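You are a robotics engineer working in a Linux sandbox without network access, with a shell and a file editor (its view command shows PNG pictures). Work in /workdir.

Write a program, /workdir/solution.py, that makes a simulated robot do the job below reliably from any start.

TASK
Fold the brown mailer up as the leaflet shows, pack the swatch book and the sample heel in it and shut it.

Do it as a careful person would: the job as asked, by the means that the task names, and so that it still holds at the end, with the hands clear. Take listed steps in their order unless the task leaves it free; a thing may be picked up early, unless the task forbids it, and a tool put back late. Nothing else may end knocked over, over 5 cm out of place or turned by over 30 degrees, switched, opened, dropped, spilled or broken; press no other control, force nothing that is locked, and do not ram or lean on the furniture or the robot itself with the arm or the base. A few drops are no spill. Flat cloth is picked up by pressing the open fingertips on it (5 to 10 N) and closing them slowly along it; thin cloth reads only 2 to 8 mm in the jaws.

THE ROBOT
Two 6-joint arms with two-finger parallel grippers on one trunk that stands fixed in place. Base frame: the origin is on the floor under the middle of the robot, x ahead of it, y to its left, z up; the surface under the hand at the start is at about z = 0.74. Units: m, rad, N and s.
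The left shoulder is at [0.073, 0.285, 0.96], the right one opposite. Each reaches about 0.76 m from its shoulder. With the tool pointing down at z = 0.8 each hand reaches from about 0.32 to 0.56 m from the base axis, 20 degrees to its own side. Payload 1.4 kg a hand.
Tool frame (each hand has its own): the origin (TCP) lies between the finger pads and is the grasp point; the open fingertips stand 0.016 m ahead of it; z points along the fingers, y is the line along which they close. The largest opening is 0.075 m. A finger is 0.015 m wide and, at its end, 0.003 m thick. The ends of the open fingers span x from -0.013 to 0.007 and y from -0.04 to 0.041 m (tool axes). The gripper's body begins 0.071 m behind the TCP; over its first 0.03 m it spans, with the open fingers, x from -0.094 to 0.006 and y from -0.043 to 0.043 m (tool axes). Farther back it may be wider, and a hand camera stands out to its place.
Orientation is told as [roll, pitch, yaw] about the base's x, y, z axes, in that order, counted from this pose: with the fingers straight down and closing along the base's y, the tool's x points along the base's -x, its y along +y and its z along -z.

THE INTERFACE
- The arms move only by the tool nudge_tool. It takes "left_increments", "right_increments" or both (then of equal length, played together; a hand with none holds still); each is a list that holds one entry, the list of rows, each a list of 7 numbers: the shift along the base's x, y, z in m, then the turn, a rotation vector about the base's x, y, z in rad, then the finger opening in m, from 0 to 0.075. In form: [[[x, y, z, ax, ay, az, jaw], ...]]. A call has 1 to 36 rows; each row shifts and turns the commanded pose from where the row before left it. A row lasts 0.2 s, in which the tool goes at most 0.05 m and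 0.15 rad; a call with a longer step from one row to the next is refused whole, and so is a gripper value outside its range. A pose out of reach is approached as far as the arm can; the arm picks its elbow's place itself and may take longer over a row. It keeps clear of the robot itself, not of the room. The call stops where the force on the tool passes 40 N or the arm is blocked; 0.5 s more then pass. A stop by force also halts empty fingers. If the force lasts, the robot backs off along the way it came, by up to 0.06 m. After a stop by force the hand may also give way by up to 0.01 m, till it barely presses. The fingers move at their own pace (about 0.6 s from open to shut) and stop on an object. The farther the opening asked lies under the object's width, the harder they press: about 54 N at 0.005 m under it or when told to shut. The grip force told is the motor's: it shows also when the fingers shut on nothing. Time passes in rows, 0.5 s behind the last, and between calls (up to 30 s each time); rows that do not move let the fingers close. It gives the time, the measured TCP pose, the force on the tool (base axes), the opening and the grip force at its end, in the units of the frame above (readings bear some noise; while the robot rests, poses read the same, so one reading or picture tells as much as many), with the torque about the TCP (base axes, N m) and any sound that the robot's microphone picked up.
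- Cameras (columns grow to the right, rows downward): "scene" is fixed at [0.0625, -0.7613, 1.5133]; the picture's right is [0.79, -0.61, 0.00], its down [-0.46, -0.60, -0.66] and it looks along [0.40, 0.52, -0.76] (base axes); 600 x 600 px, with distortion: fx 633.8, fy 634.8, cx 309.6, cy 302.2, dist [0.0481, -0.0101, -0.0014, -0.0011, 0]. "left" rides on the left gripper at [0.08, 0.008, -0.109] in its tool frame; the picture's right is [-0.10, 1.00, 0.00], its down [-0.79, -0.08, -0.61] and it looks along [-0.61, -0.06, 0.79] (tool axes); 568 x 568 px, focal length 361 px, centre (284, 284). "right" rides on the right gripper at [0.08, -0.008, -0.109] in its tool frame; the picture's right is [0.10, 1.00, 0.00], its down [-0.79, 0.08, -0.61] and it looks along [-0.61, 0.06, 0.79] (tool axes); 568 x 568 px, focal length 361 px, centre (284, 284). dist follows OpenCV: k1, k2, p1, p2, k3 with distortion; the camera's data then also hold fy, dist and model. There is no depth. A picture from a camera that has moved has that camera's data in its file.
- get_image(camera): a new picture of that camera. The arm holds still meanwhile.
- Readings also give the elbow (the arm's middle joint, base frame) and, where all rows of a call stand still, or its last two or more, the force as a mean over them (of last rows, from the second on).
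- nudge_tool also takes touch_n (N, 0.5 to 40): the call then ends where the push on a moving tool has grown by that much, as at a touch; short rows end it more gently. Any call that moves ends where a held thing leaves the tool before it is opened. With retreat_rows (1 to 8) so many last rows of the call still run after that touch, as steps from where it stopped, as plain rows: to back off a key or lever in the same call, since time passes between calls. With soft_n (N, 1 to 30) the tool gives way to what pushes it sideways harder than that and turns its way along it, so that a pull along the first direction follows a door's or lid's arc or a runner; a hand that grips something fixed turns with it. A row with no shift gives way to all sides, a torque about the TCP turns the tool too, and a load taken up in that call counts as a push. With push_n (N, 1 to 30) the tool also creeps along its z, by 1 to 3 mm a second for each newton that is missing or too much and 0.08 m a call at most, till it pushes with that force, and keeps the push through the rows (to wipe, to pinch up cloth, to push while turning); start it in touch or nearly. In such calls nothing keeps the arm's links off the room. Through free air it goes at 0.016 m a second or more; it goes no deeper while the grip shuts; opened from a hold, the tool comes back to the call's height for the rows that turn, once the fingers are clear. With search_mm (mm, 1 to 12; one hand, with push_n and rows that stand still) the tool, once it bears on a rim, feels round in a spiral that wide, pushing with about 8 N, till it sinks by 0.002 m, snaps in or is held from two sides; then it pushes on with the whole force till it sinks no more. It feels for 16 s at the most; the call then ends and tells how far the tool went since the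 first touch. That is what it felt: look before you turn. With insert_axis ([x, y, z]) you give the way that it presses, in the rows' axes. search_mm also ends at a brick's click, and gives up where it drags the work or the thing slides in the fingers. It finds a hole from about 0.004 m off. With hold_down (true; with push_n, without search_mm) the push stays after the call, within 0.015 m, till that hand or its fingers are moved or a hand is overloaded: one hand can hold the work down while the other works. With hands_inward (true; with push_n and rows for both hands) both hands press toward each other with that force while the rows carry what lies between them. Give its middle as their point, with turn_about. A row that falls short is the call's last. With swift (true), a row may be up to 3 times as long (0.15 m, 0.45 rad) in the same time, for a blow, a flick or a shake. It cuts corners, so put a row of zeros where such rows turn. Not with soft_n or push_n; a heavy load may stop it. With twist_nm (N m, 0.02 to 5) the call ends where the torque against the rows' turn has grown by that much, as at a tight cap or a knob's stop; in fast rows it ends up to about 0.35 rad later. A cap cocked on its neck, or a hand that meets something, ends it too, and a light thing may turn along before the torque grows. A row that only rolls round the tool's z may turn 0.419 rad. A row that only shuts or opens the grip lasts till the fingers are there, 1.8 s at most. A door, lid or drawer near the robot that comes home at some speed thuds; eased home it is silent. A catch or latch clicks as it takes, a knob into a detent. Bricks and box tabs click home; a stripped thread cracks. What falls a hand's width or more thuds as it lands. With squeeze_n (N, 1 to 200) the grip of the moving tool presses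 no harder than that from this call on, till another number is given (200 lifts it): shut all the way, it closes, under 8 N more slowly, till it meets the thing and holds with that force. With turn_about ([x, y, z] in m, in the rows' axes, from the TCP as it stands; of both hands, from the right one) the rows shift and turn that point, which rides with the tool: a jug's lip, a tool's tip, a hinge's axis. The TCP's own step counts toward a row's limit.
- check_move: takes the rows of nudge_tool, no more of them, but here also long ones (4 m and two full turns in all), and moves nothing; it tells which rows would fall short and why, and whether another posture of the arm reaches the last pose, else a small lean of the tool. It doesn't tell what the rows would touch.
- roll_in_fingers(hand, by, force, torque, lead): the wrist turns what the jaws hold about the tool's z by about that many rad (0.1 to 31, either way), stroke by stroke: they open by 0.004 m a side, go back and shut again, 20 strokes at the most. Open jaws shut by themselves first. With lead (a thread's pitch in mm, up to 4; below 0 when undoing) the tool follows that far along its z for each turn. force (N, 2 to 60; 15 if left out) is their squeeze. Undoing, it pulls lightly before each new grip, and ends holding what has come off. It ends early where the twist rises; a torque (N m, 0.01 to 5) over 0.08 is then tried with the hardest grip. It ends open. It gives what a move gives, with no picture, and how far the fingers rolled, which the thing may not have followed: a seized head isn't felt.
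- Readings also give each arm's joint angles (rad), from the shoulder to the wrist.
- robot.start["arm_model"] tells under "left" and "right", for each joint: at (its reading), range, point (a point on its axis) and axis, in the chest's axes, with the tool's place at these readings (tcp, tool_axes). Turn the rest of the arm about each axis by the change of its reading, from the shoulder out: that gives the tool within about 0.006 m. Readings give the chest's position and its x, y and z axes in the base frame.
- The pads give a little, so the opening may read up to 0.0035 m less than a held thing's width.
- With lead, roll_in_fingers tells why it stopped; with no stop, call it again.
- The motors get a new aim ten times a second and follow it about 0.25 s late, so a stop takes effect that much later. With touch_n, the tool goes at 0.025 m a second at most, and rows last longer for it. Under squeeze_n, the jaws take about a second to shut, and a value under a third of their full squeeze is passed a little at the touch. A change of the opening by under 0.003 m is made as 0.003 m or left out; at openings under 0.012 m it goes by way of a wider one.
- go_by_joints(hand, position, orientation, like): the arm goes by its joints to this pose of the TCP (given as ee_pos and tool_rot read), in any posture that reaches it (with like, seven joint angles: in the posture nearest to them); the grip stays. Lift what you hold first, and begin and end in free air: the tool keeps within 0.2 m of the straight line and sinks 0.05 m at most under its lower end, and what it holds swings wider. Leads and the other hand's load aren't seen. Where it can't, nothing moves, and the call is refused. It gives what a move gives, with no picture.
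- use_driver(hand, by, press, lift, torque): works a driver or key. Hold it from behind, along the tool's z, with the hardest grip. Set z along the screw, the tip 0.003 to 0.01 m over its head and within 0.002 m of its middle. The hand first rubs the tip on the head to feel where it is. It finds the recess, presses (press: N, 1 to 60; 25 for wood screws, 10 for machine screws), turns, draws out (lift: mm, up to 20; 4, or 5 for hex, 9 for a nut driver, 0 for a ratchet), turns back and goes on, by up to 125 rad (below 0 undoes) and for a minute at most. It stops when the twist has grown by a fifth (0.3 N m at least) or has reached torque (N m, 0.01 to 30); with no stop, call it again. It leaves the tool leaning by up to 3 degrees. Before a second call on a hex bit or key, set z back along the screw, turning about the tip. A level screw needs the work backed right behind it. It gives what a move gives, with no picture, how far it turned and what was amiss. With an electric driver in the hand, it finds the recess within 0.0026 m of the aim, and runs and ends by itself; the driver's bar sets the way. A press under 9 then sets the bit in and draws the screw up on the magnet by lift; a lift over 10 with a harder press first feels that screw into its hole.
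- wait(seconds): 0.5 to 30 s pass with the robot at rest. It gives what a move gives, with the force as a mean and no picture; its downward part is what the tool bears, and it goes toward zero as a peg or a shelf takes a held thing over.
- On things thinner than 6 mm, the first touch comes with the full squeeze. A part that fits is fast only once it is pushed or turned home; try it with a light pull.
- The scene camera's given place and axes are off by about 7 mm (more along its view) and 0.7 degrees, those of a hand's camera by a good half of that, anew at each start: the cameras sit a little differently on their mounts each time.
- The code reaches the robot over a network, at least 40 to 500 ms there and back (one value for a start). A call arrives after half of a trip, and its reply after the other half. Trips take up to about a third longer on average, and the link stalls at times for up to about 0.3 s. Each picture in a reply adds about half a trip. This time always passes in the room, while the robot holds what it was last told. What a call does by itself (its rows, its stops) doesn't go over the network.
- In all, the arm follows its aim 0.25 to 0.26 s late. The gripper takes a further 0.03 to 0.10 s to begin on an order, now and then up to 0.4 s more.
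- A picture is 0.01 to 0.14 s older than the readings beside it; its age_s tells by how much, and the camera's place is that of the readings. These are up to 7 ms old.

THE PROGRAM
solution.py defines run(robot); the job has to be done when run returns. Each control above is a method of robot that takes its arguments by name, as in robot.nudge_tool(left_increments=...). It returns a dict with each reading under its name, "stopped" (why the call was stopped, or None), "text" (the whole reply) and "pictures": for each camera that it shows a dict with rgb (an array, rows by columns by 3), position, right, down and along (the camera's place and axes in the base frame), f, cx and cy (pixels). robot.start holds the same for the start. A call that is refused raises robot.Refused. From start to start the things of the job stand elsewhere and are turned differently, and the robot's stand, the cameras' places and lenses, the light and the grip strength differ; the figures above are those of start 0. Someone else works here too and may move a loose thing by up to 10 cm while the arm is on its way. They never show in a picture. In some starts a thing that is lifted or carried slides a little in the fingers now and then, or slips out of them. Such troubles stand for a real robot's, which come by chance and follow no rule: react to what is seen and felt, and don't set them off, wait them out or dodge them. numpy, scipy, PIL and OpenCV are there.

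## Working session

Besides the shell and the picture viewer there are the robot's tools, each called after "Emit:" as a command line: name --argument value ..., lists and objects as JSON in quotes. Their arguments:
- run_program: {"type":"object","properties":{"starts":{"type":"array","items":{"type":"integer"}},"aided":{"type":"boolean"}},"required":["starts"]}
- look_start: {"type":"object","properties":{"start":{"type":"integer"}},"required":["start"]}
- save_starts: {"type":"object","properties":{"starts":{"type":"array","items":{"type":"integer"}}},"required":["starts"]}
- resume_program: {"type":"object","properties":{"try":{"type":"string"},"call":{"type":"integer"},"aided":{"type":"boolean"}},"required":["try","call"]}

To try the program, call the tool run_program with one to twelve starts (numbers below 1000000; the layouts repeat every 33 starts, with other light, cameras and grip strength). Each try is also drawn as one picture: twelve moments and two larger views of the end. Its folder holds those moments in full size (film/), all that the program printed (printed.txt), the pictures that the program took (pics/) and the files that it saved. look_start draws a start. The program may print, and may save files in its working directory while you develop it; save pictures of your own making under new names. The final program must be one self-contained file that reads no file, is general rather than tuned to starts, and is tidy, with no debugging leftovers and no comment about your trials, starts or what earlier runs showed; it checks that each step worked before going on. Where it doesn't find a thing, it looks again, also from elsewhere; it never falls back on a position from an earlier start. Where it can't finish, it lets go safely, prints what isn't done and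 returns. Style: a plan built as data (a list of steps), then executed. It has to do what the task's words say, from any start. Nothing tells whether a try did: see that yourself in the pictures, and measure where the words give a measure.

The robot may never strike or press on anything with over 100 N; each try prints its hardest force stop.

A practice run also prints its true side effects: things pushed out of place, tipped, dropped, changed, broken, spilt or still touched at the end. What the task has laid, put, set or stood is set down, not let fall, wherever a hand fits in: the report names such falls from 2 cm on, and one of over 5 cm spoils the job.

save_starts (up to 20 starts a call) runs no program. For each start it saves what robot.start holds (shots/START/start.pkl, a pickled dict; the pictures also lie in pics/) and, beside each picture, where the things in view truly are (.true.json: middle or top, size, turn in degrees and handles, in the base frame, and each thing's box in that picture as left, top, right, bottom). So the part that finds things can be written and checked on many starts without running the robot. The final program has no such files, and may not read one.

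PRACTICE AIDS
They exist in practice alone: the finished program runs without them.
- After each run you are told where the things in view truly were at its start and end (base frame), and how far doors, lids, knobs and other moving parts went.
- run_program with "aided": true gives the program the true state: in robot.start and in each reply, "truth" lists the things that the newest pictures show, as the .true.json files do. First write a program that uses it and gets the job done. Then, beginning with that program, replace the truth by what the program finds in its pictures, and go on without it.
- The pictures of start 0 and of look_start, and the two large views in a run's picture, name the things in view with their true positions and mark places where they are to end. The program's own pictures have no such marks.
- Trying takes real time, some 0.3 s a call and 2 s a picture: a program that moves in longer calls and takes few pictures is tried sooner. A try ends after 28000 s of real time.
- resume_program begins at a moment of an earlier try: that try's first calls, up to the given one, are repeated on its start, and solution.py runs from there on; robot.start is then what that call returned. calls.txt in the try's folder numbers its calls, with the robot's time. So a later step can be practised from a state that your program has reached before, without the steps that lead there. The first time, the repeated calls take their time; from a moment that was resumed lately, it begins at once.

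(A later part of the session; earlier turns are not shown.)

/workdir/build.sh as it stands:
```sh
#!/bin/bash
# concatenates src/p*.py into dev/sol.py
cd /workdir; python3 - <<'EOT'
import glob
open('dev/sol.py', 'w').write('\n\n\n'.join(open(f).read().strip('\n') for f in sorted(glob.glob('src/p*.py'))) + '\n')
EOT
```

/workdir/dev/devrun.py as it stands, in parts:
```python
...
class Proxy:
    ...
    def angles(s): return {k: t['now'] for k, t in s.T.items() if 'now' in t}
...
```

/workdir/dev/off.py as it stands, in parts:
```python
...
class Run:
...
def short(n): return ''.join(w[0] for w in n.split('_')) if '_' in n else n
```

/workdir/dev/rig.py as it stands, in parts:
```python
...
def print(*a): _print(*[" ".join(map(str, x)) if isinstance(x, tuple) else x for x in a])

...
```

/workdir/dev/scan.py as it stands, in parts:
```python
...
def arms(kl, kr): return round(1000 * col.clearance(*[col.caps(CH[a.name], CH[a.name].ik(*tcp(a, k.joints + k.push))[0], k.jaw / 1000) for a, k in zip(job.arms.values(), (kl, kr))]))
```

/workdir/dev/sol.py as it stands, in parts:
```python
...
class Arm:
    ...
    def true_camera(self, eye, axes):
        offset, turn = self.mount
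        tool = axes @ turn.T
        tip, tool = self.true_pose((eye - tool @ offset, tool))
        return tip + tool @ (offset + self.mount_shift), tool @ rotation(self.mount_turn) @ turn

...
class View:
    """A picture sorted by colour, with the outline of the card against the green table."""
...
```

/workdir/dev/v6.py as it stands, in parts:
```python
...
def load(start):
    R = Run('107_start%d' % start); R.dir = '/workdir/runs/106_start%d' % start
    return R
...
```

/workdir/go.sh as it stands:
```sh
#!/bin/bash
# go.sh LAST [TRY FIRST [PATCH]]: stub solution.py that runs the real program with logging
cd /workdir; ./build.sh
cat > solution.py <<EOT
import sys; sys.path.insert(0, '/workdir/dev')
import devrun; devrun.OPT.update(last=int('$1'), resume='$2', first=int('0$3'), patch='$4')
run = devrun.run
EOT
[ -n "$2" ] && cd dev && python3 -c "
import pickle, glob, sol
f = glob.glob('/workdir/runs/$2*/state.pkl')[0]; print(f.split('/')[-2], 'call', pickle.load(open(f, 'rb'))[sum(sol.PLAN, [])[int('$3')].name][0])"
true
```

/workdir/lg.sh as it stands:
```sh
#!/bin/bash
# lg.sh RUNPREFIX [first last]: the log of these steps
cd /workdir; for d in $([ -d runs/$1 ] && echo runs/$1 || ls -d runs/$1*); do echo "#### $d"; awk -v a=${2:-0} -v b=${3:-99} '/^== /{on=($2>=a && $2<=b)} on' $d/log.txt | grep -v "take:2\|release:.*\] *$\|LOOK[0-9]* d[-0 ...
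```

```bash
cd /workdir; for d in runs/108* runs/106* runs/103* runs/101*; do echo "$d $(awk '/^== 27/,0' $d/log.txt 2>/dev/null| grep -E 'press_lid:6|LOOK' | tail -2 | tr '\n' ' ' | cut -c1-200)"; done; ./go.sh 99
```

```text
runs/108_start103  #597 press_lid:6 r[-40,9,61 e-4,9,-5 g0.0] lid=91 flap=89  #603 LOOK66 d3,-1,0 lid=90(91) flap=90(89)  
runs/108_start129  #569 press_lid:6 r[-40,8,64 e-4,8,-3 g0.0] lid=91 flap=89  #575 LOOK62 d-8,4,1 lid=90(91) flap=90(89)  
runs/108_start14  #587 press_lid:6 r[-42,8,64 e-6,8,-3 g0.0] lid=91 flap=89  #593 LOOK64 d5,-4,-1 lid=89(91) flap=90(89)  
runs/108_start18  #641 press_lid:6 r[-40,8,61 e-4,8,-6 g0.0] lid=91 flap=89  #647 LOOK64 d3,0,0 lid=90(91) flap=90(89)  
runs/108_start2  #597 press_lid:6 r[-39,8,62 e-4,8,-5 g0.0 r3,0,0] lid=91 flap=89  #603 LOOK63 d10,1,0 lid=90(91) flap=90(89)  
runs/108_start23  #620 press_lid:6 r[-40,7,61 e-4,7,-6 g0.0] lid=91 flap=89  #626 LOOK62 d-6,-9,-1 lid=90(91) flap=90(89) lw=83(89)  
runs/108_start30  #556 press_lid:6 r[-43,10,63 e-7,10,-3 g0.0] lid=91 flap=89  #562 LOOK60 d-8,3,1 lid=90(91) flap=90(89) lw=82(89)  
runs/108_start7  #553 press_lid:6 r[-40,9,61 e-4,9,-6 g0.0] lid=91 flap=89  #559 LOOK59 d6,-6,-1 lid=90(91) flap=90(89) rbe=98(90)  
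runs/106_start101 
runs/106_start103 
runs/106_start106 
runs/106_start108 
runs/106_start109 
runs/106_start113 
runs/106_start119 
runs/106_start120 
runs/106_start122 
runs/106_start129 
runs/103_start18  #599 press_lid:6 r[-39,8,60 e-4,8,-7 g0.0] lid=91 flap=89  #605 LOOK62 d3,1,0 lid=90(91) flap=90(89)  
runs/103_start26  #535 press_lid:6 r[-38,7,61 e-3,7,-6 g0.0] lid=91 flap=89  #541 LOOK58 d-8,-5,-1 lid=90(91) flap=90(89)  
runs/103_start32 
runs/103_start39  #557 press_lid:6 r[-40,7,61 e-4,7,-6 g0.0] lid=91 flap=89  #563 LOOK61 d-1,-2,0 lid=90(91) flap=90(89)  
runs/103_start41  #615 press_lid:6 r[-41,11,62 e-5,11,-5 g0.0] lid=91 flap=89  #621 LOOK67 d14,-1,0 lid=90(91) flap=90(89) lw=83(89)  
runs/103_start45  #571 press_lid:6 r[-40,9,62 e-5,9,-5 g0.0] lid=91 flap=89  #577 LOOK61 d-3,-2,-1 lid=90(91) flap=90(89) rbe=95(90)  
runs/103_start47 
runs/103_start60  #566 press_lid:6 r[-40,5,62 e-5,5,-5 g0.0] lid=91 flap=89  #572 LOOK61 d-2,-7,0 lid=90(91) flap=90(89) lbe=84(90)  
runs/101_start0  #542 press_lid:6 r[-40,10,61 e-4,10,-5 g0.0] lid=91 flap=89  #548 LOOK59 d-11,-5,0 lid=90(91) flap=90(89)  
runs/101_start1  #533 press_lid:6 r[-37,7,62 e-2,7,-5 g0.0] lid=91 flap=89  #539 LOOK58 d-9,0,0 lid=90(91) flap=90(89) lbe=84(90)  
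runs/101_start13  #557 press_lid:6 r[-41,8,61 e-5,8,-6 g0.0] lid=91 flap=89  #563 LOOK62 d3,-4,0 lid=90(91) flap=90(89)  
runs/101_start15  #534 press_lid:6 r[-40,8,60 e-5,8,-6 g0.0] lid=91 flap=89  #540 LOOK58 d-8,0,0 lid=90(91) flap=90(89)  
runs/101_start16  #541 press_lid:6 r[-37,8,62 e-1,8,-5 g0.0] lid=91 flap=89  #547 LOOK59 d-2,-4,0 lid=89(91) flap=90(89)  
runs/101_start17  #555 press_lid:6 r[-44,11,62 e-8,11,-5 g0.0] lid=91 flap=89  #561 LOOK59 d2,1,1 lid=90(91) flap=90(89) rw=82(89)  
runs/101_start3  #555 press_lid:6 r[-40,10,62 e-5,10,-5 g0.0] lid=91 flap=89  #561 LOOK61 d5,-3,0 lid=90(91) flap=90(89)  
runs/101_start5  #557 press_lid:6 r[-39,7,62 e-3,7,-5 g0.0] lw=89 lid=91 flap=89  #563 LOOK61 d-10,0,0 lid=90(91) flap=90(89)  
runs/101_start6  #536 press_lid:6 r[-40,8,61 e-4,8,-6 g0.0] lid=91 flap=89  #542 LOOK59 d-1,-2,0 lid=90(91) flap=90(89) lfe=83(90)  
```

Emit:
run_program --starts '[134]' --aided true

```text
start 134: the program ran to its end; ended at 1104 s after 579 calls; force stops 0; side effects: none; picture: runs/111_start134/film.png
truly, at the start (base frame, m): brown mailer middle [0.347, -0.077, 0.741], turned -68.0 degrees; swatch book middle [0.409, 0.19, 0.748], turned -15.0 degrees; brown mailer inside top [0.351, -0.076, 0.743], turned -68.0 degrees; sample heel middle [0.323, -0.499, 0.748], turned 23.0 degrees; brown mailer left outer wall middle [0.296, 0.048, 0.741], turned to 0.0 degrees (shut 90.0, open 0.0); brown mailer left wall top middle [0.283, 0.08, 0.741], turned to 0.0 degrees (shut 90.0, open 0.0); brown mailer right front ear middle [0.309, -0.232, 0.741], turned to -0.0 degrees (shut 90.0, open 0.0); brown mailer left front ear middle [0.211, 0.006, 0.741], turned to -0.0 degrees (shut 90.0, open 0.0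); brown mailer left inner wall middle [0.27, 0.111, 0.741], turned to 0.0 degrees (shut 90.0, open 0.0); brown mailer left back ear middle [0.385, 0.077, 0.741], turned to 0.0 degrees (shut 90.0, open 0.0); brown mailer right wall top middle [0.412, -0.235, 0.741], turned to 0.0 degrees (shut 90.0, open 0.0); brown mailer right outer wall middle [0.398, -0.202, 0.741], turned to 0.0 degrees (shut 90.0, open 0.0); brown mailer right inner wall middle [0.425, -0.266, 0.741], turned to 0.0 degrees (shut 90.0, open 0.0); brown mailer front wall middle [0.259, -0.114, 0.741], turned to 0.0 degrees (shut 90.0, open 0.0); brown mailer back wall middle [0.436, -0.041, 0.741], turned to -0.0 degrees (shut 90.0, open 0.0); brown mailer left lid wing middle [0.48, 0.102, 0.741], turned to 0.0 degrees (shut 90.0, open 0.0)
truly, at the end (base frame, m): brown mailer right wall top middle [0.414, -0.111, 0.804], turned to 91.0 degrees (shut 90.0, open 0.0); brown mailer left wall top middle [0.413, 0.09, 0.804], turned to 91.5 degrees (shut 90.0, open 0.0); brown mailer right outer wall middle [0.414, -0.114, 0.773], turned to 89.6 degrees (shut 90.0, open 0.0); brown mailer right lid wing middle [0.414, -0.103, 0.779], turned to 89.1 degrees (shut 90.0, open 0.0); brown mailer left outer wall middle [0.413, 0.093, 0.773], turned to 89.6 degrees (shut 90.0, open 0.0); brown mailer left lid wing middle [0.413, 0.082, 0.779], turned to 89.0 degrees (shut 90.0, open 0.0); brown mailer left inner wall middle [0.413, 0.086, 0.773], turned to 87.9 degrees (shut 90.0, open 0.0); brown mailer lid middle [0.414, -0.011, 0.802], turned to 90.9 degrees (shut 90.0, open 0.0); brown mailer front wall middle [0.349, -0.011, 0.773], turned to 89.2 degrees (shut 90.0, open 0.0); brown mailer back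 wall middle [0.477, -0.01, 0.773], turned to 91.2 degrees (shut 90.0, open 0.0); orange t-shirt middle [0.633, 0.343, 0.784], its own corners (two of the hem, then the upper outer ends) [[0.625, 0.437, 0.744], [0.652, 0.333, 0.742], [0.504, 0.424, 0.752], [0.692, 0.412, 0.741]], the middle of its top edge [0.601, 0.233, 0.744], 12% lying open
truly, parts that move: brown mailer left outer wall turns from 90 (shut) to 0 (open) degrees: 0 at the start, 0 to 90.5 on the way, 89.6 at the end; brown mailer left wall top turns from 90 (shut) to 0 (open) degrees: 0 at the start, 0 to 98.1 on the way, 91.5 at the end; brown mailer right front ear turns from 90 (shut) to 0 (open) degrees: -0 at the start, -3.5 to 165 on the way, 89.6 at the end; brown mailer left front ear turns from 90 (shut) to 0 (open) degrees: -0 at the start, -3.5 to 159 on the way, 89.6 at the end; brown mailer left inner wall turns from 90 (shut) to 0 (open) degrees: 0 at the start, 0 to 106.8 on the way, 87.9 at the end; brown mailer left back ear turns from 90 (shut) to 0 (open) degrees: 0 at the start, -63.4 to 144.6 on the way, 89.6 at the end; brown mailer right wall top turns from 90 (shut) to 0 (open) degrees: 0 at the start, 0 to 98.3 on the way, 91 at the end; brown mailer right outer wall turns from 90 (shut) to 0 (open) degrees: 0 at the start, 0 to 90.4 on the way, 89.6 at the end
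  MISS 4 pry the right lid wing up
  STOP stopped in row 5 (right hand): the held thing left the tool; the commanded pose is now the measured one
  STOP stopped in row 2 (right hand): the held thing left the tool; the commanded pose is now the measured one
DONE
END #579 back=91 flap=89 front=89 lbe=90 lfe=90 li=88 lo=90 lt=92 lw=89 lid=91 rbe=90 rfe=90 ri=88 ro=90 rt=91 rw=89
```

```bash
cd /workdir; cp dev/sol.py solution.py; ./lg.sh 111 25 27; cat dev/mont.py; cd dev; python3 mont.py 110_start134 560 3 644 645 646
```

```text
#### runs/111_start134
== 25 draw the mailer nearer (#519, 999 s)
 #526 LOOK56 d10,2,0 lbe=84(90) 
 #527 take:3 r[-63,56,44 e1,2,0 g55.1] 
 #528 take:4 r[-63,56,43 e1,2,0 g2.5] heel=458,-31,752,0,0
 #529 take:7 r[-109,57,43 e9,2,0 g2.5] @418,-3,-1 book=417,35,753,-1,1 heel=415,-32,753,-1,1
 #530 take:8 r[-113,61,39 e5,6,-4 g2.5] 
 #531 release:1 r[-110,57,43 e8,2,0 g2.5] heel=412,-33,752,-1,0
 #532 release:2 r[-113,57,43 e5,2,-1 g55.1] @415,-3,-1
 #537 LOOK57 d12,1,1 lbe=83(90) 
== 26 tuck the wings and the flap in (#537, 1028 s)
 #540 LOOK58 d12,1,0 lbe=83(90) 
 #541 take:3 l[86,31,27 e-2,6,2] 
 #542 take:4 l[74,32,-2 e-3,7,-4] 
 #544 LOOK59 d12,1,1 lbe=83(90) 
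 #546 tuck_lid:12 r[56,48,194 e2,3,-2 g72.7] lid=0
 #547 tuck_lid:13 r[51,47,186 e-1,2,-7 g72.7] lid=5 flap=56
 #548 tuck_lid:13 r[34,46,186 e1,1,-2 g69.8] back=91 lid=8 flap=66
 #549 tuck_lid:13 r[21,47,179 e2,2,0 g64.8] lid=10 flap=82
 #550 tuck_lid:13 r[17,44,171 e6,-1,3 g59.4] lid=13 flap=96
 #551 tuck_lid:13 r[8,44,161 e5,-1,5 g50.8] lid=18 flap=106
 #552 tuck_lid:13 r[-5,45,147 e2,0,3 g45.7] lid=27 flap=115
 #553 tuck_lid:13 r[-14,44,134 e4,-1,3 g42.8] lw=86 lid=36 rw=86 flap=122
 #554 tuck_lid:13 r[-23,44,120 e4,-1,5 g42.5] lid=45 rw=88
 #555 tuck_lid:13 r[-29,44,109 e6,-1,6 g42.8] lid=53 flap=124 @417,-5,0
  STOP stopped in row 2 (right hand): the held thing left the tool
 #557 tuck_lid:13 r[-34,46,93 e6,1,3 g40.3] lid=65 flap=119 @420,-5,1 heel=417,-35,751,1,0
 #558 tuck_lid:14 r[-55,48,80 e0,3,-5 g51.8] lw=89 lid=78 flap=99 @414,-10,0 book=413,30,751,0,0 heel=411,-40,751,0,0
 #559 tuck_lid:15 r[-55,48,79 e0,3,-4 g51.8] 
 #560 tuck_lid:15 r[-56,47,77 e1,2,-3 g51.8] lid=80
 #561 tuck_lid:15 r[-59,46,76 e-2,1,-1 g49.0] lid=82 flap=97
 #562 wait 2 
 #563 tuck_lid:17 r[-45,127,178 e-3,3,-8 g58.0] 
 #566 LOOK60 d11,2,0 lid=92(82) flap=102(96) lbe=83(90) 
== 27 press the lid shut (#566, 1074 s)
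 #571 LOOK61 d9,2,1 lid=91(82) flap=102(96) lbe=84(90) 
 #573 press_lid:6 r[-40,9,62 e-4,9,-5] lid=91 flap=89
 #574 wait 5 
 #575 press_lid:10 r[-30,4,145 e-2,4,-10] 
 #579 LOOK62 d9,1,0 lid=90(91) flap=90(89) lbe=83(90) 
DONE
END #579 back=91 flap=89 front=89 lbe=90 lfe=90 li=88 lo=90 lt=92 lw=89 lid=91 rbe=90 rfe=90 ri=88 ro=90 rt=91 rw=89
"""mont.py RUN SIZE COLS n n n...: montage of a run's pictures by file number -> dev/v1.png; suffix c = colour classes"""
import sys, glob, json, numpy as np, cv2, sol
from PIL import Image
run, size, cols = sys.argv[1], int(sys.argv[2]), int(sys.argv[3]); ims = []
for a in sys.argv[4:]:
    if ':' in a: run, a = a.split(':')
    f = glob.glob('/workdir/runs/%s/pics/%03d_*.png' % (run, int(a.rstrip('c'))))[0]; rgb = np.array(Image.open(f).convert('RGB'))
    if a.endswith('c'):
        v = sol.View(dict(json.load(open(f[:-3] + 'json')), rgb=rgb)); rgb = np.zeros_like(rgb)
        for k, c in dict(table=(0, 120, 0), card=(150, 110, 60), orange=(255, 120, 0), white=(255, 255, 255)).items(): rgb[v.colours[k]] = c
    im = cv2.resize(rgb, (size, size), interpolation=cv2.INTER_AREA); cv2.putText(im, a, (4, size - 8), 0, .6, (255, 255, 0), 2); ims.append(im)
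while len(ims) % cols: ims.append(ims[0] * 0)
Image.fromarray(np.vstack([np.hstack(ims[k:k + cols]) for k in range(0, len(ims), cols)])).save('/workdir/dev/v1.png')
```

View /workdir/dev/v1.png

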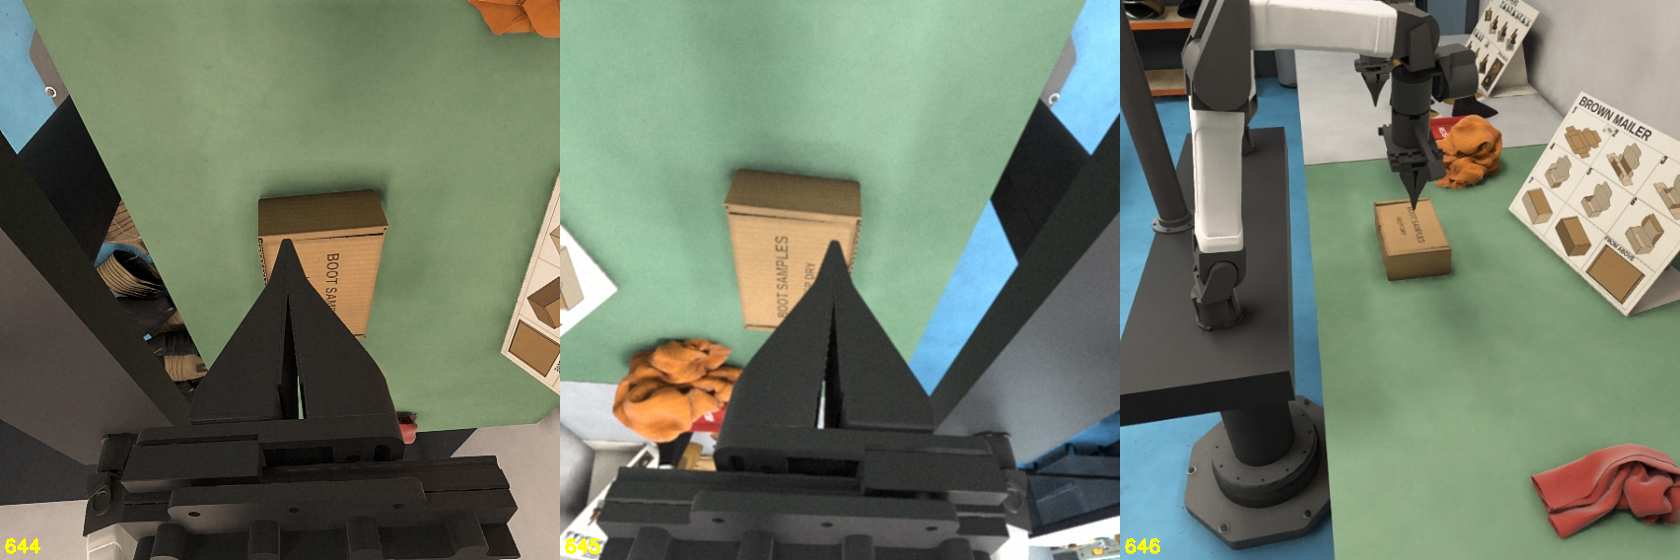

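```bash
cd /workdir; cat dev/off.py; ls runs/110_start134/pics | grep png | tail -75 | tr '\n' ' '; echo; ls runs/111_start134/pics | grep png | tail -45 | tr '\n' ' '; echo; sed -n 520,580p runs/110_start134/calls.txt | awk '{printf "%s:%s:%s ", $1,$2,substr($4,1,1)}'
```

```text
"""offline access to a logged run: R = Run('093_start3'); R.view(i), R.looks, R.job, R.states"""
import pickle, glob, json, sol, numpy as np, time
from PIL import Image
from sol import *
np.set_printoptions(precision=1, suppress=True, linewidth=180)
class Run:
    def __init__(s, name):
        s.dir = '/workdir/runs/' + name; s.states = pickle.load(open(s.dir + '/state.pkl', 'rb')); s.looks = pickle.load(open(s.dir + '/looks.pkl', 'rb'))
        s.job = pickle.loads(list(s.states.values())[-1][2]); s.files = [f for f in sorted(glob.glob(s.dir + '/pics/*.png'), key=lambda f: int(f.split('/')[-1].split('_')[0])) if '/000_' not in f]
    def cam(s, i): return s.files[i].split('_')[-1][:-4]
    def pic(s, i): return dict(json.load(open(s.files[i][:-3] + 'json')), rgb=np.array(Image.open(s.files[i]).convert('RGB')))
    def view(s, i):
        v = View(s.pic(i)); c = s.cam(i); v.eye, v.axes = s.job.arms[c].true_camera(*v.as_read) if c != 'scene' else s.job.scene_camera; return v
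    def look_views(s, L): return [s.view(i) for i in range(L['pic'] - len(L['cams']), L['pic'])]
    def truth(s, step, name): t = list(s.states.values())[step][1][name]; return np.array([t['centre'][0] * 1000, t['centre'][1] * 1000, t['yaw']])
def short(n): return ''.join(w[0] for w in n.split('_')) if '_' in n else n
403_right.png 404_scene.png 415_right.png 421_left.png 422_scene.png 429_right.png 437_left.png 443_right.png 444_scene.png 451_left.png 454_right.png 455_scene.png 460_right.png 461_scene.png 470_right.png 471_scene.png 472_right.png 473_scene.png 492_right.png 495_right.png 496_scene.png 502_left.png 503_scene.png 508_left.png 509_scene.png 528_left.png 530_left.png 531_scene.png 537_left.png 538_scene.png 547_left.png 548_right.png 549_scene.png 551_right.png 552_scene.png 555_right.png 556_scene.png 577_right.png 578_scene.png 581_left.png 582_right.png 583_scene.png 589_left.png 590_right.png 591_scene.png 592_left.png 593_right.png 594_scene.png 600_left.png 601_right.png 602_scene.png 603_left.png 604_right.png 605_scene.png 611_left.png 612_right.png 613_scene.png 614_left.png 615_right.png 616_scene.png 622_left.png 623_right.png 624_scene.png 625_left.png 626_right.png 627_scene.png 633_left.png 634_right.png 635_scene.png 636_left.png 637_right.png 638_scene.png 644_left.png 645_right.png 646_scene.png 
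423_right.png 424_scene.png 435_right.png 441_left.png 442_scene.png 449_right.png 457_left.png 463_right.png 464_scene.png 471_left.png 474_right.png 475_scene.png 480_right.png 481_scene.png 490_right.png 491_scene.png 492_right.png 493_scene.png 512_right.png 515_right.png 516_scene.png 522_left.png 523_scene.png 528_left.png 529_scene.png 548_left.png 550_left.png 551_scene.png 557_left.png 558_scene.png 567_left.png 568_right.png 569_scene.png 571_right.png 572_scene.png 575_right.png 576_scene.png 597_right.png 598_scene.png 601_left.png 602_right.png 603_scene.png 609_left.png 610_right.png 611_scene.png 
520:1000.2:n 521:1002.8:n 522:1002.9:g 523:1003.0:g 524:1007.0:n 525:1009.0:n 526:1010.2:n 527:1011.4:n 528:1012.6:n 529:1013.8:n 530:1015.0:n 531:1016.2:n 532:1018.0:n 533:1019.2:n 534:1020.9:n 535:1022.7:n 536:1023.7:n 537:1025.3:n 538:1026.3:n 539:1027.4:n 540:1028.5:n 541:1031.1:w 542:1033.9:n 543:1036.3:n 544:1036.4:g 545:1036.6:g 546:1041.5:n 547:1045.9:n 548:1046.0:g 549:1046.1:g 550:1046.3:g 551:1050.7:n 552:1054.1:n 553:1059.7:w 554:1062.5:n 555:1066.5:n 556:1066.6:g 557:1066.8:g 558:1067.0:g 559:1067.3:g 560:1067.4:g 561:1067.6:g 562:1072.0:n 563:1075.4:n 564:1081.0:w 565:1083.8:n 566:1087.8:n 567:1087.9:g 568:1088.1:g 569:1088.3:g 570:1088.6:g 571:1088.7:g 572:1088.9:g 573:1093.2:n 574:1096.6:n 575:1102.2:w 576:1105.0:n 577:1109.1:n 578:1109.2:g 579:1109.3:g 580:1109.5:g 
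```

```bash
cd /workdir/dev; cat > x1.py <<'E'
from off import *
R = Run('111_start134')
def V(n):
    f = glob.glob('/workdir/runs/110_start134/pics/%03d_*.png' % n)[0]; c = f.split('_')[-1][:-4]
    v = View(dict(json.load(open(f[:-3] + 'json')), rgb=np.array(Image.open(f).convert('RGB')))); v.eye, v.axes = R.job.arms[c].true_camera(*v.as_read) if c != 'scene' else R.job.scene_camera; return v
job = pickle.loads(R.states['draw the mailer nearer'][2])
def look(ns, exp=(), shares=(1,)):
    job.views = lambda: [V(n) for n in ns]; job.look(exp, shares); print(ns, job.pose, ' '.join('%s=%.0f' % (short(k), v) for k, v in job.angles.items()))
look([537, 538]); look([547, 548, 549]); look([551, 552]); look([555, 556]); look([577, 578], dict(lid=72, flap=102)); look([581, 582, 583])
for a in (589, 600, 611, 622, 633):
    look([a, a + 1, a + 2], dict(lid=90, flap=90)); look([a + 3, a + 4, a + 5])
look([644, 645, 646], dict(lid=90, flap=90))
E
python3 x1.py
```

```text
[537, 538] [471.9   0.2  -0.1] base=0 front=88 back=90 lid=-2 flap=55 lfe=87 lbe=84 lo=89 lt=91 li=90 lw=83 rfe=87 rbe=87 ro=89 rt=90 ri=90 rw=88
[547, 548, 549] [429.   -2.4  -0.8] base=0 front=89 back=90 lid=-1 flap=55 lfe=87 lbe=84 lo=91 lt=91 li=90 lw=83 rfe=87 rbe=87 ro=89 rt=90 ri=90 rw=87
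[551, 552] [429.1  -2.9  -1. ] base=0 front=89 back=90 lid=-1 flap=55 lfe=87 lbe=84 lo=92 lt=91 li=90 lw=84 rfe=87 rbe=87 ro=88 rt=90 ri=90 rw=87
[555, 556] [429.1  -2.9  -1. ] base=0 front=89 back=90 lid=-2 flap=55 lfe=87 lbe=84 lo=92 lt=91 li=90 lw=85 rfe=87 rbe=87 ro=88 rt=90 ri=90 rw=87
[577, 578] [425.   -9.   -0.6] base=0 front=90 back=92 lid=92 flap=102 lfe=87 lbe=84 lo=90 lt=91 li=90 lw=85 rfe=87 rbe=87 ro=91 rt=90 ri=90 rw=87
[581, 582, 583] [424.3  -9.9  -0.5] base=0 front=90 back=92 lid=92 flap=102 lfe=87 lbe=84 lo=91 lt=90 li=90 lw=85 rfe=87 rbe=87 ro=91 rt=90 ri=90 rw=87
[589, 590, 591] [424.7 -11.   -0.6] base=0 front=90 back=92 lid=90 flap=90 lfe=87 lbe=84 lo=92 lt=91 li=90 lw=85 rfe=87 rbe=87 ro=91 rt=90 ri=90 rw=87
[592, 593, 594] [424.8 -10.7  -0.6] base=0 front=90 back=92 lid=90 flap=90 lfe=87 lbe=83 lo=91 lt=90 li=90 lw=85 rfe=87 rbe=87 ro=91 rt=90 ri=90 rw=87
[600, 601, 602] [424.7 -10.6  -0.6] base=0 front=90 back=92 lid=90 flap=90 lfe=87 lbe=84 lo=91 lt=91 li=90 lw=85 rfe=87 rbe=87 ro=90 rt=90 ri=90 rw=87
[603, 604, 605] [424.7 -10.6  -0.6] base=0 front=90 back=92 lid=90 flap=90 lfe=87 lbe=84 lo=92 lt=91 li=90 lw=85 rfe=87 rbe=87 ro=90 rt=90 ri=90 rw=87
[611, 612, 613] [424.9 -10.4  -0.7] base=0 front=90 back=92 lid=90 flap=90 lfe=87 lbe=84 lo=91 lt=91 li=90 lw=85 rfe=87 rbe=87 ro=91 rt=90 ri=90 rw=87
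[614, 615, 616] [424.9 -10.6  -0.6] base=0 front=90 back=92 lid=90 flap=90 lfe=87 lbe=84 lo=91 lt=91 li=90 lw=85 rfe=87 rbe=87 ro=91 rt=90 ri=90 rw=87
[622, 623, 624] [425.  -10.4  -0.6] base=0 front=89 back=92 lid=90 flap=90 lfe=87 lbe=84 lo=91 lt=91 li=90 lw=85 rfe=87 rbe=87 ro=91 rt=90 ri=90 rw=87
[625, 626, 627] [425.  -10.5  -0.6] base=0 front=90 back=92 lid=90 flap=90 lfe=86 lbe=84 lo=91 lt=91 li=90 lw=85 rfe=87 rbe=87 ro=91 rt=90 ri=90 rw=87
[633, 634, 635] [424.9 -10.4  -0.7] base=0 front=90 back=92 lid=90 flap=90 lfe=86 lbe=84 lo=91 lt=91 li=90 lw=85 rfe=87 rbe=87 ro=91 rt=90 ri=90 rw=87
[636, 637, 638] [424.8 -10.3  -0.5] base=0 front=90 back=91 lid=89 flap=90 lfe=86 lbe=84 lo=91 lt=91 li=90 lw=85 rfe=87 rbe=87 ro=91 rt=90 ri=90 rw=87
[644, 645, 646] [424.8 -10.5  -0.6] base=0 front=90 back=92 lid=90 flap=90 lfe=86 lbe=84 lo=91 lt=91 li=90 lw=85 rfe=87 rbe=87 ro=91 rt=90 ri=90 rw=87
```

```bash
cd /workdir; cat src/p5.py; ls runs/110_start134/pics | grep png | head -50 | tr '\n' ' '; echo;  ls runs/111_start134/pics | grep png | head -50 | tr '\n' ' '
```

```text
# ---------------------------------------------------------------------------------- making room

# Each view is (spin of the camera, its place on the arm's own side).
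BLANK_VIEWS = ((130, (380, 60, 330)), (120, (470, 310, 240)), (100, (280, 330, 310)), (90, (400, 150, 240)),
               (-20, (280, 260, 230)), (-50, (270, -50, 240)), (-60, (360, -40, 240)), (-70, (290, 40, 240)))
# These also give the place on the table that the camera looks at.
TABLE_VIEWS = ((0, (215, 200, 340), (455, 200)), (0, (310, 200, 335), (600, 200)), (0, (280, 340, 340), (580, 340)),
               (0, (210, 470, 340), (460, 470)), (45, (195, 490, 320), (445, 190)), (100, (320, 380, 300), (215, 150)))


def stand_aside(job, *names):
    hands = [job.hand(name, ZERO) for name in names]
    job.body.swing({hand.arm: [hand.key((270, 450, 250), attitude(90))] for hand in hands}, hold=1)


def table_views(job, arm):
    return [job.view_from(arm, spin, eye, (x, arm.side * y, 0)) for spin, eye, (x, y) in TABLE_VIEWS]


def mailer_view(job, arm):
    return job.view_from(arm, 90, (min(job.pose[0], 465) - 70, 160, 350), placed(ZERO, job.pose))


def survey(job):
    """Finds the flat blank, calibrates the arms and cameras on it and maps the table."""
    stand_aside(job, *job.arms)
    before = job.view("scene")
    watch(job, *job.arms)
    pose = search_pose([before] + job.views(), {}, np.array([400.0, -60, 0]), 240, 180)
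    stand_aside(job, "right")
    shots, others = {}, {}
    for name, arm in job.arms.items():
        shots[arm] = [job.view_from(arm, *view, placed((60, 0, 0), pose)) for view in BLANK_VIEWS]
        others[arm] = table_views(job, arm)
        stand_aside(job, name)
    scene = job.view("scene")
    watch(job, *job.arms)
    if apart(*[search_pose([view], {}, pose, 120, 40) for view in (before, scene)]) > 20:
        raise Trouble("the blank has been moved meanwhile")
    job.pose, misfits = calibrate(shots, search_pose(sum(shots.values(), [])[::3], {}, pose, 120, 40))
    if np.sum(misfits > 12) > 4:
        raise Trouble("the views of the blank don't agree")
    locate_camera(scene, job.pose)
    job.scene_camera, views = (scene.eye, scene.axes), [scene]
    for arm in shots:
        for view in shots[arm] + others[arm]:
            view.eye, view.axes = arm.true_camera(*view.as_read)
            views.append(view)
    job.note_free(views)
    for outline in by_panel(panel_corners(job.pose, {})):
        job.note_covered(outline[:len(outline) // 2])
    for thing in (BOOK, HEEL):
        find(job, thing, sum(others.values(), []), ZERO)


def surveyed(job):
    return len(job.places) == 2


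def find(job, thing, views, expected):
    """Notes where a thing lies; where these views don't show it, the hands look over the table."""
    def view_sets():
        yield views
        for arm in sorted(job.arms.values(), key=lambda arm: -arm.side * expected[1]):
            watch(job, *job.arms)
            more = table_views(job, arm) + [mailer_view(job, arm)]
            watch(job, arm.name)
            yield more

    size, share = (5, 0.85) if thing in job.places else (17, 0.45)
    room = cv2.blur(job.free.astype(float), (size, size)) > share
    for some in view_sets():
        place = sighting(thing, some, room, expected)
        if place is not None:
            job.places[thing] = place
            job.note_covered(placed(thing.outline(5), place))
            return
    raise Trouble(f"the {thing.name} is nowhere to be seen")


WIDEST_GRASP = 66


def grasp(hand, height, jaw=0, lean=30, u=0):
    return hand.key((u, 0, 7 + height), attitude(90 - lean, 90, 90), jaw=jaw)


def best_grasp(job, thing, leans, spare=12):
    """The hand, turned as the thing is, and the first of these leans that takes it with room to spare."""
    place = job.places[thing]
    turns = (0, 180) if thing.length > WIDEST_GRASP else (0, 90, 180, 270)
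    hands = {turn: job.hand("left" if place[1] > 0 else "right", place + (0, 0, turn)) for turn in turns}
    turns = sorted(turns, key=lambda turn: abs(grasp(hands[turn], 0).joints[5]) + turn % 180 / 150)
    for lean, hand in product(leans, map(hands.get, turns)):
        if all(job.body.allows(hand.arm, grasp(hand, height, 75, lean, -spare)) for height in (0, 80)):
            return hand, lean
    return None


def straddle(job, name, pose, lean):
    """Lowers open fingers round a thing, and tries a little aside when one comes down on its top."""
    for aside in (0, 6, -6, 11, -11):
        hand = job.hand(name, (*placed(aside * Y, pose)[:2], pose[2]))
        hand.follow(grasp(hand, 30, 75, lean), grasp(hand, 0, 75, lean))
        if hand.tip()[2] < Thing.HEIGHT - 4:
            return hand
        hand.move(grasp(hand, 30, 75, lean), hold=0)
    raise Trouble("the fingers don't get down to the table")


def pick_up(job, thing, leans):
    """Takes a thing by its sides and lifts it a little; gives the hand and its lean."""
    for _ in range(5):
        place, choice = job.places[thing], best_grasp(job, thing, leans)
        if not choice:
            raise Trouble(f"the {thing.name} is out of reach")
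        hand, lean = choice
        hand.swing(grasp(hand, 80, 75, lean))
        hand.move(grasp(hand, 55, 75, lean, -10), step=20)
        find(job, thing, [job.view(hand.arm.name)], place)
        shift = job.places[thing] - place
        if np.hypot(*shift[:2]) < 15 and abs(wrapped(shift[2], 180)) < 20 and not hand.arm.watching:
            hand = straddle(job, hand.arm.name, hand.pose + (*shift[:2], wrapped(shift[2], 180)), lean)
            hand.move(grasp(hand, 0, 0, lean), hold=4, squeeze_n=25)
            hand.move(grasp(hand, 15, 0, lean))
            check_held(hand, thing)
            return hand, lean
        watch(job, *job.arms)
    raise Trouble(f"the {thing.name} doesn't stay where it is")


def check_held(hand, thing):
    if not thing.width - 8 < hand.arm.gap < min(thing.length + 6, WIDEST_GRASP + 4):
        raise Trouble(f"the {thing.name} isn't in the fingers")


def open_a_little(hand, key):
    opened = key._replace(jaw=hand.arm.gap + 10)
    hand.move(opened, hold=3, squeeze_n=200)
    return opened


def beyond_work(place):
    """How far a place lies outside the room that the blank and the hands need."""
    return np.hypot(0.8 * max(place[0] - 400, 0), place[1]) - 345


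def out_of_the_way(job, thing):
    return beyond_work(job.places[thing]) > 0


def free_spot(job, thing, arm, lean):
    """A place on the table, out of the way, where an arm can lay a thing and take it again."""
    def blocked(spot, *margins):
        return sum(job.blocked(placed(thing.outline(margin), spot)) for margin in margins)

    spots = grid(np.arange(370, 680, 20), arm.side * np.arange(280, 540, 20), [arm.side * 20]).reshape(-1, 3)
    spots = [spot for spot in spots if beyond_work(spot) > 12 and not blocked(spot, -20, -14)
             and all(arm.leeway(grasp(job.hand(arm.name, spot), 40, 0, way)) > 0.25 for way in (lean, 30))]
    if not spots:
        raise Trouble(f"there is no room for the {thing.name}")
    return min(spots, key=lambda spot: np.hypot(spot[0] - 430, abs(spot[1]) - 430) + 100 * blocked(spot, 0, 20, 40))


def set_aside(job, thing):
    hand, lean = pick_up(job, thing, (15, 0, 30, 45, -15))
    hand = job.hand(hand.arm.name, free_spot(job, thing, hand.arm, lean))
    hand.move(grasp(hand, 15, 0, lean), step=25)
    check_held(hand, thing)
    hand.move(grasp(hand, 0, 0, lean), step=8, hold=2)
    hand.leave(open_a_little(hand, grasp(hand, 0, 0, lean)), distance=90)
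    job.places[thing] = hand.pose
    find(job, thing, [job.view(hand.arm.name)], hand.pose)
    watch(job, hand.arm.name)


def roomy_pose(job, wanted):
    """The pose nearest to the wanted one at which the table has room for what lies flat of the mailer."""
    flat = 1.05 * FOOTPRINT[FOOTPRINT[:, 0] < (400 if job.angles["back"] < 20 else 230)]

    def cost(pose):
        points = placed(flat, pose)
        return 10 * job.blocked(points[points[:, 0] > pose[0] - 105]) + np.hypot(*(pose - wanted)[:2] * (1, 2))

    return min(wanted + grid(np.arange(-70, 31, 10), np.arange(-45, 46, 15), [0]).reshape(-1, 3), key=cost)


def lies_at(job, wanted):
    return apart(job.pose, roomy_pose(job, wanted)) < 15


def dragging(job, arm, start, way, part, height, force):
    """The key of a fingertip that drags the card, at a part of the way."""
    hand, ahead = job.hand(arm.name, start + part * way), job.hand(arm.name, start + (part + 0.01) * way)
    askew = abs(wrapped(job.pose[2] - start[2], 180)) > 25
    tip = np.array([-15 if job.angles["back"] > 20 else 0, 115 if askew else 135, CARD + height])
    outward = (hand.place(tip) - arm.base) * (1, 1, 0)
    lean = np.interp(np.linalg.norm(outward), (260, 420, 620), (0.15, 0.35, 0.85))
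    camera_side = np.interp(outward[0], (200, 360), (1.2, 0)) * arm.side * Y - unit(outward)
    directions = np.array([lean * unit(outward) - 0.1 * arm.side * Y - Z, camera_side]) @ hand.axes
    friction = 0.55 * (part > 0) * unit(ahead.place(tip) - hand.place(tip)) @ hand.axes
    return hand.key(tip, directions, force * (friction - Z))


def slide(job, wanted):
    """Slides and turns the mailer under two fingertips, a stretch at a time."""
    def keys(*stations):
        return {arm: [dragging(job, arm, start, way, *station) for station in stations] for arm in job.arms.values()}

    for _ in range(6):
        if lies_at(job, wanted):
            return
        turn = np.clip(wrapped(wanted[2] - job.pose[2]), -40, 40)
        start, way = np.r_[job.pose[:2], -turn / 2], roomy_pose(job, (*wanted[:2], job.pose[2] + turn)) - job.pose
        job.body.swing(keys((0, 90, 0), (0, 25, 0)))
        job.body.move(keys((0, 0, 0), (0, 0, 12)), step=7)
        job.body.move(keys(*[(part, 0, 12) for part in np.linspace(0.01, 1.1, 5)]))
        job.body.move(keys((1.1, 0, 0), (1.1, 90, 0)), step=20, hold=0)
        watch(job, *job.arms)
        job.pose = job.pose + way
        job.look()
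000_left.png 000_right.png 000_scene.png 002_scene.png 004_left.png 005_right.png 006_scene.png 010_left.png 012_left.png 014_left.png 017_left.png 019_left.png 022_left.png 024_left.png 026_left.png 029_left.png 031_left.png 033_left.png 036_left.png 038_left.png 041_left.png 045_right.png 047_right.png 049_right.png 052_right.png 054_right.png 057_right.png 059_right.png 061_right.png 064_right.png 066_right.png 068_right.png 071_right.png 073_right.png 076_right.png 078_scene.png 085_left.png 096_left.png 105_left.png 106_right.png 107_scene.png 114_left.png 115_right.png 116_scene.png 118_right.png 119_scene.png 122_right.png 123_scene.png 136_right.png 137_scene.png 
000_left.png 000_right.png 000_scene.png 002_scene.png 004_left.png 005_right.png 006_scene.png 010_left.png 012_left.png 014_left.png 017_left.png 019_left.png 022_left.png 024_left.png 026_left.png 029_left.png 031_left.png 033_left.png 036_left.png 038_left.png 041_left.png 045_right.png 047_right.png 049_right.png 052_right.png 054_right.png 057_right.png 059_right.png 061_right.png 064_right.png 066_right.png 068_right.png 071_right.png 073_right.png 076_right.png 078_scene.png 085_left.png 096_left.png 105_left.png 106_right.png 107_scene.png 114_left.png 115_right.png 116_scene.png 118_right.png 119_scene.png 122_right.png 123_scene.png 136_right.png 137_scene.png 
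```

```bash
cd /workdir/dev; cat > x2.py <<'E'
from off import *
import os
R = Run('111_start134')
def V(n):
    f = glob.glob('/workdir/runs/110_start134/pics/%03d_*.png' % n)[0]; c = f.split('_')[-1][:-4]
    v = View(dict(json.load(open(f[:-3] + 'json')), rgb=np.array(Image.open(f).convert('RGB')))); v.eye, v.axes = R.job.arms[c].true_camera(*v.as_read) if c != 'scene' else R.job.scene_camera; return v
num = lambda f: int(f.split('/')[-1].split('_')[0])
a = [f.split('/')[-1][:-4] for f in sorted(glob.glob('/workdir/runs/110_start134/pics/*.png'))]; b = [f.split('/')[-1][:-4] for f in R.files]
print(a[45:120]); print(b[42:125])
print({k: v[0] for k, v in R.states.items()})
E
python3 x2.py; cd ..; ./lg.sh 111 4 4
```

```text
['119_scene', '122_right', '123_scene', '136_right', '137_scene', '140_right', '141_scene', '144_right', '145_scene', '158_left', '159_right', '160_scene', '162_right', '163_scene', '166_right', '167_scene', '180_left', '181_right', '182_scene', '189_left', '190_right', '191_scene', '193_right', '194_scene', '197_right', '198_scene', '204_right', '205_scene', '208_right', '209_scene', '212_right', '213_scene', '224_right', '225_scene', '228_right', '229_scene', '234_right', '235_scene', '243_right', '244_scene', '245_right', '246_scene', '254_right', '255_scene', '261_left', '262_scene', '267_left', '268_scene', '275_left', '276_scene', '277_left', '278_scene', '285_left', '287_scene', '288_left', '289_scene', '298_left', '299_scene', '304_left', '305_scene', '310_left', '311_scene', '324_left', '325_scene', '326_left', '327_scene', '346_left', '347_scene', '353_right', '354_scene', '359_right', '360_scene', '365_right', '366_scene', '367_right']
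['119_scene', '122_right', '123_scene', '136_right', '137_scene', '138_right', '139_scene', '150_right', '151_scene', '154_right', '155_scene', '158_right', '159_scene', '172_left', '173_right', '174_scene', '176_right', '177_scene', '180_right', '181_scene', '193_left', '195_right', '196_scene', '202_left', '203_right', '204_scene', '210_left', '211_right', '212_scene', '214_right', '215_scene', '218_right', '219_scene', '225_right', '226_scene', '229_right', '230_scene', '233_right', '234_scene', '245_right', '246_scene', '249_right', '250_scene', '255_right', '256_scene', '263_right', '264_scene', '265_right', '266_scene', '274_right', '275_scene', '281_left', '282_scene', '287_left', '288_scene', '295_left', '296_scene', '297_left', '298_scene', '305_left', '306_scene', '307_left', '308_scene', '317_left', '318_scene', '323_left', '324_scene', '329_left', '330_scene', '343_left', '344_scene', '345_left', '346_scene', '365_left', '366_scene', '372_right', '373_scene', '378_right', '379_scene', '384_right', '385_scene', '386_right', '387_scene']
{'find the mailer, the swatch book and the sample heel': 0, 'set the swatch book aside': 67, 'set the sample heel aside': 82, 'slide the blank within reach of both hands': 82, 'pry the right lid wing up': 98, "break the front wall's crease": 129, "break the back wall's crease": 150, 'turn the mailer square to the robot': 170, 'fold the front wall up': 186, 'fold the back wall up': 200, 'turn the right front ear in': 218, 'turn the right back ear in': 236, 'turn the left front ear in': 246, 'turn the left back ear in': 267, 'set the back wall upright': 277, 'pry the left inner wall up': 289, 'roll the left side wall over': 315, 'bend the right lid wing back': 336, 'pry the right inner wall up': 355, 'roll the right side wall over':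 371, 'pack the sample heel': 393, 'pack the swatch book': 419, 'fold the tuck flap': 441, 'fold the right lid wing': 460, 'fold the left lid wing': 484, 'draw the mailer nearer': 519, 'tuck the wings and the flap in': 537, 'press the lid shut': 566}
#### runs/111_start134
== 4 pry the right lid wing up (#98, 166 s)
 #103 take:3 l[165,33,-8 e-10,3,-11] Fl-3,2,26=26 
 #107 pry_up:11 r[196,169,-1 e-2,0,-1] 
 #108 pry_up:12 r[195,144,-1 e-3,-5,-1] l[164,30,-8 e-10,1,-11] 
 #109 pry_up:14 r[196,142,10 e-2,-4,-8] Fl-2,7,26=27 rw=11
 #110 pry_up:14 r[196,140,17 e-2,-1,-10] rw=19
 #111 pry_up:14 r[196,134,31 e-2,-4,-2] rw=35
 #112 pry_up:14 r[201,77,38 e3,-56,1 r-10,-3,-1] rw=14
 #113 wait 1.5 
 #114 pry_up:18 r[196,169,62 e-2,0,-6] l[165,33,-8 e-10,3,-11] Fl-3,2,26=25 
 #117 LOOK5 d11,1,0 rw=14(14) 
  MISS 4 pry the right lid wing up
== 4 pry the right lid wing up (#117, 203 s)
 #121 pry_up:11 r[197,168,-1 e-1,0,-1] 
 #122 pry_up:12 r[195,146,0 e-3,-3,0] l[165,29,-8 e-10,0,-11] Fl-3,5,25=26 
 #123 pry_up:14 r[196,132,26 e-2,-14,8] rw=46
 #124 pry_up:14 r[197,112,37 e-1,-30,10 r-6,-1,0] rw=73
 #125 wait 1.5 rw=96
 #126 pry_up:18 r[195,168,64 e-3,-1,-4] l[166,32,-8 e-10,3,-11] Fl-3,1,26=25 rw=50
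 #129 LOOK7 d11,1,0 rw=50(50) 
```

```bash
cd /workdir/dev; cat > x2.py <<'E'
from off import *
import os
R = Run('111_start134')
def V(n):
    f = glob.glob('/workdir/runs/110_start134/pics/%03d_*.png' % n)[0]; c = f.split('_')[-1][:-4]
    v = View(dict(json.load(open(f[:-3] + 'json')), rgb=np.array(Image.open(f).convert('RGB')))); v.eye, v.axes = R.job.arms[c].true_camera(*v.as_read) if c != 'scene' else R.job.scene_camera; return v
num = lambda f: int(f.split('/')[-1].split('_')[0])
a = [f.split('/')[-1][:-4] for f in sorted(glob.glob('/workdir/runs/110_start134/pics/*.png'))]
print(' '.join(x[:5] for x in a[60:]))
for k, L in enumerate(R.looks):
    if k > 13: print(k, [R.files[i].split('/')[-1][:5] for i in range(L['pic'] - len(L['cams']), L['pic'])], {short(k): v for k, v in L.get('expected', {}).items()})
E
python3 x2.py | sed "s/'//g"
```

```text
167_s 180_l 181_r 182_s 189_l 190_r 191_s 193_r 194_s 197_r 198_s 204_r 205_s 208_r 209_s 212_r 213_s 224_r 225_s 228_r 229_s 234_r 235_s 243_r 244_s 245_r 246_s 254_r 255_s 261_l 262_s 267_l 268_s 275_l 276_s 277_l 278_s 285_l 287_s 288_l 289_s 298_l 299_s 304_l 305_s 310_l 311_s 324_l 325_s 326_l 327_s 346_l 347_s 353_r 354_s 359_r 360_s 365_r 366_s 367_r 368_s 381_r 382_s 383_r 384_s 403_r 404_s 415_r 421_l 422_s 429_r 437_l 443_r 444_s 451_l 454_r 455_s 460_r 461_s 470_r 471_s 472_r 473_s 492_r 495_r 496_s 502_l 503_s 508_l 509_s 528_l 530_l 531_s 537_l 538_s 547_l 548_r 549_s 551_r 552_s 555_r 556_s 577_r 578_s 581_l 582_r 583_s 589_l 590_r 591_s 592_l 593_r 594_s 600_l 601_r 602_s 603_l 604_r 605_s 611_l 612_r 613_s 614_l 615_r 616_s 622_l 623_r 624_s 625_l 626_r 627_s 633_l 634_r 635_s 636_l 637_r 638_s 644_l 645_r 646_s
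14 [202_l, 203_r, 204_s] {}
15 [210_l, 211_r, 212_s] {}
16 [214_r, 215_s] {}
17 [218_r, 219_s] {}
18 [225_r, 226_s] {front: 72}
19 [229_r, 230_s] {}
20 [233_r, 234_s] {}
21 [245_r, 246_s] {back: 95, lbe: -33, rbe: -33}
22 [249_r, 250_s] {}
23 [255_r, 256_s] {}
24 [263_r, 264_s] {rfe: 88}
25 [265_r, 266_s] {}
26 [274_r, 275_s] {rbe: 88}
27 [281_l, 282_s] {}
28 [287_l, 288_s] {}
29 [295_l, 296_s] {lfe: 88}
30 [297_l, 298_s] {}
31 [305_l, 306_s] {lbe: 88}
32 [307_l, 308_s] {}
33 [317_l, 318_s] {back: 88}
34 [323_l, 324_s] {}
35 [329_l, 330_s] {}
36 [343_l, 344_s] {li: 24}
37 [345_l, 346_s] {}
38 [365_l, 366_s] {lo: 90, lt: 90, li: 90}
39 [372_r, 373_s] {}
40 [378_r, 379_s] {}
41 [384_r, 385_s] {rw: -10}
42 [386_r, 387_s] {}
43 [400_r, 401_s] {ri: 24}
44 [402_r, 403_s] {}
45 [423_r, 424_s] {ro: 90, rt: 90, ri: 90}
46 [441_l, 442_s] {}
47 [463_r, 464_s] {}
48 [474_r, 475_s] {}
49 [480_r, 481_s] {}
50 [490_r, 491_s] {flap: 55}
51 [492_r, 493_s] {}
52 [515_r, 516_s] {rw: 86}
53 [522_l, 523_s] {}
54 [528_l, 529_s] {}
55 [550_l, 551_s] {lw: 86}
56 [557_l, 558_s] {}
57 [567_l, 568_r, 569_s] {}
58 [571_r, 572_s] {}
59 [575_r, 576_s] {}
60 [597_r, 598_s] {lid: 72, flap: 102}
61 [601_l, 602_r, 603_s] {}
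62 [609_l, 610_r, 611_s] {lid: 90, flap: 90}
```

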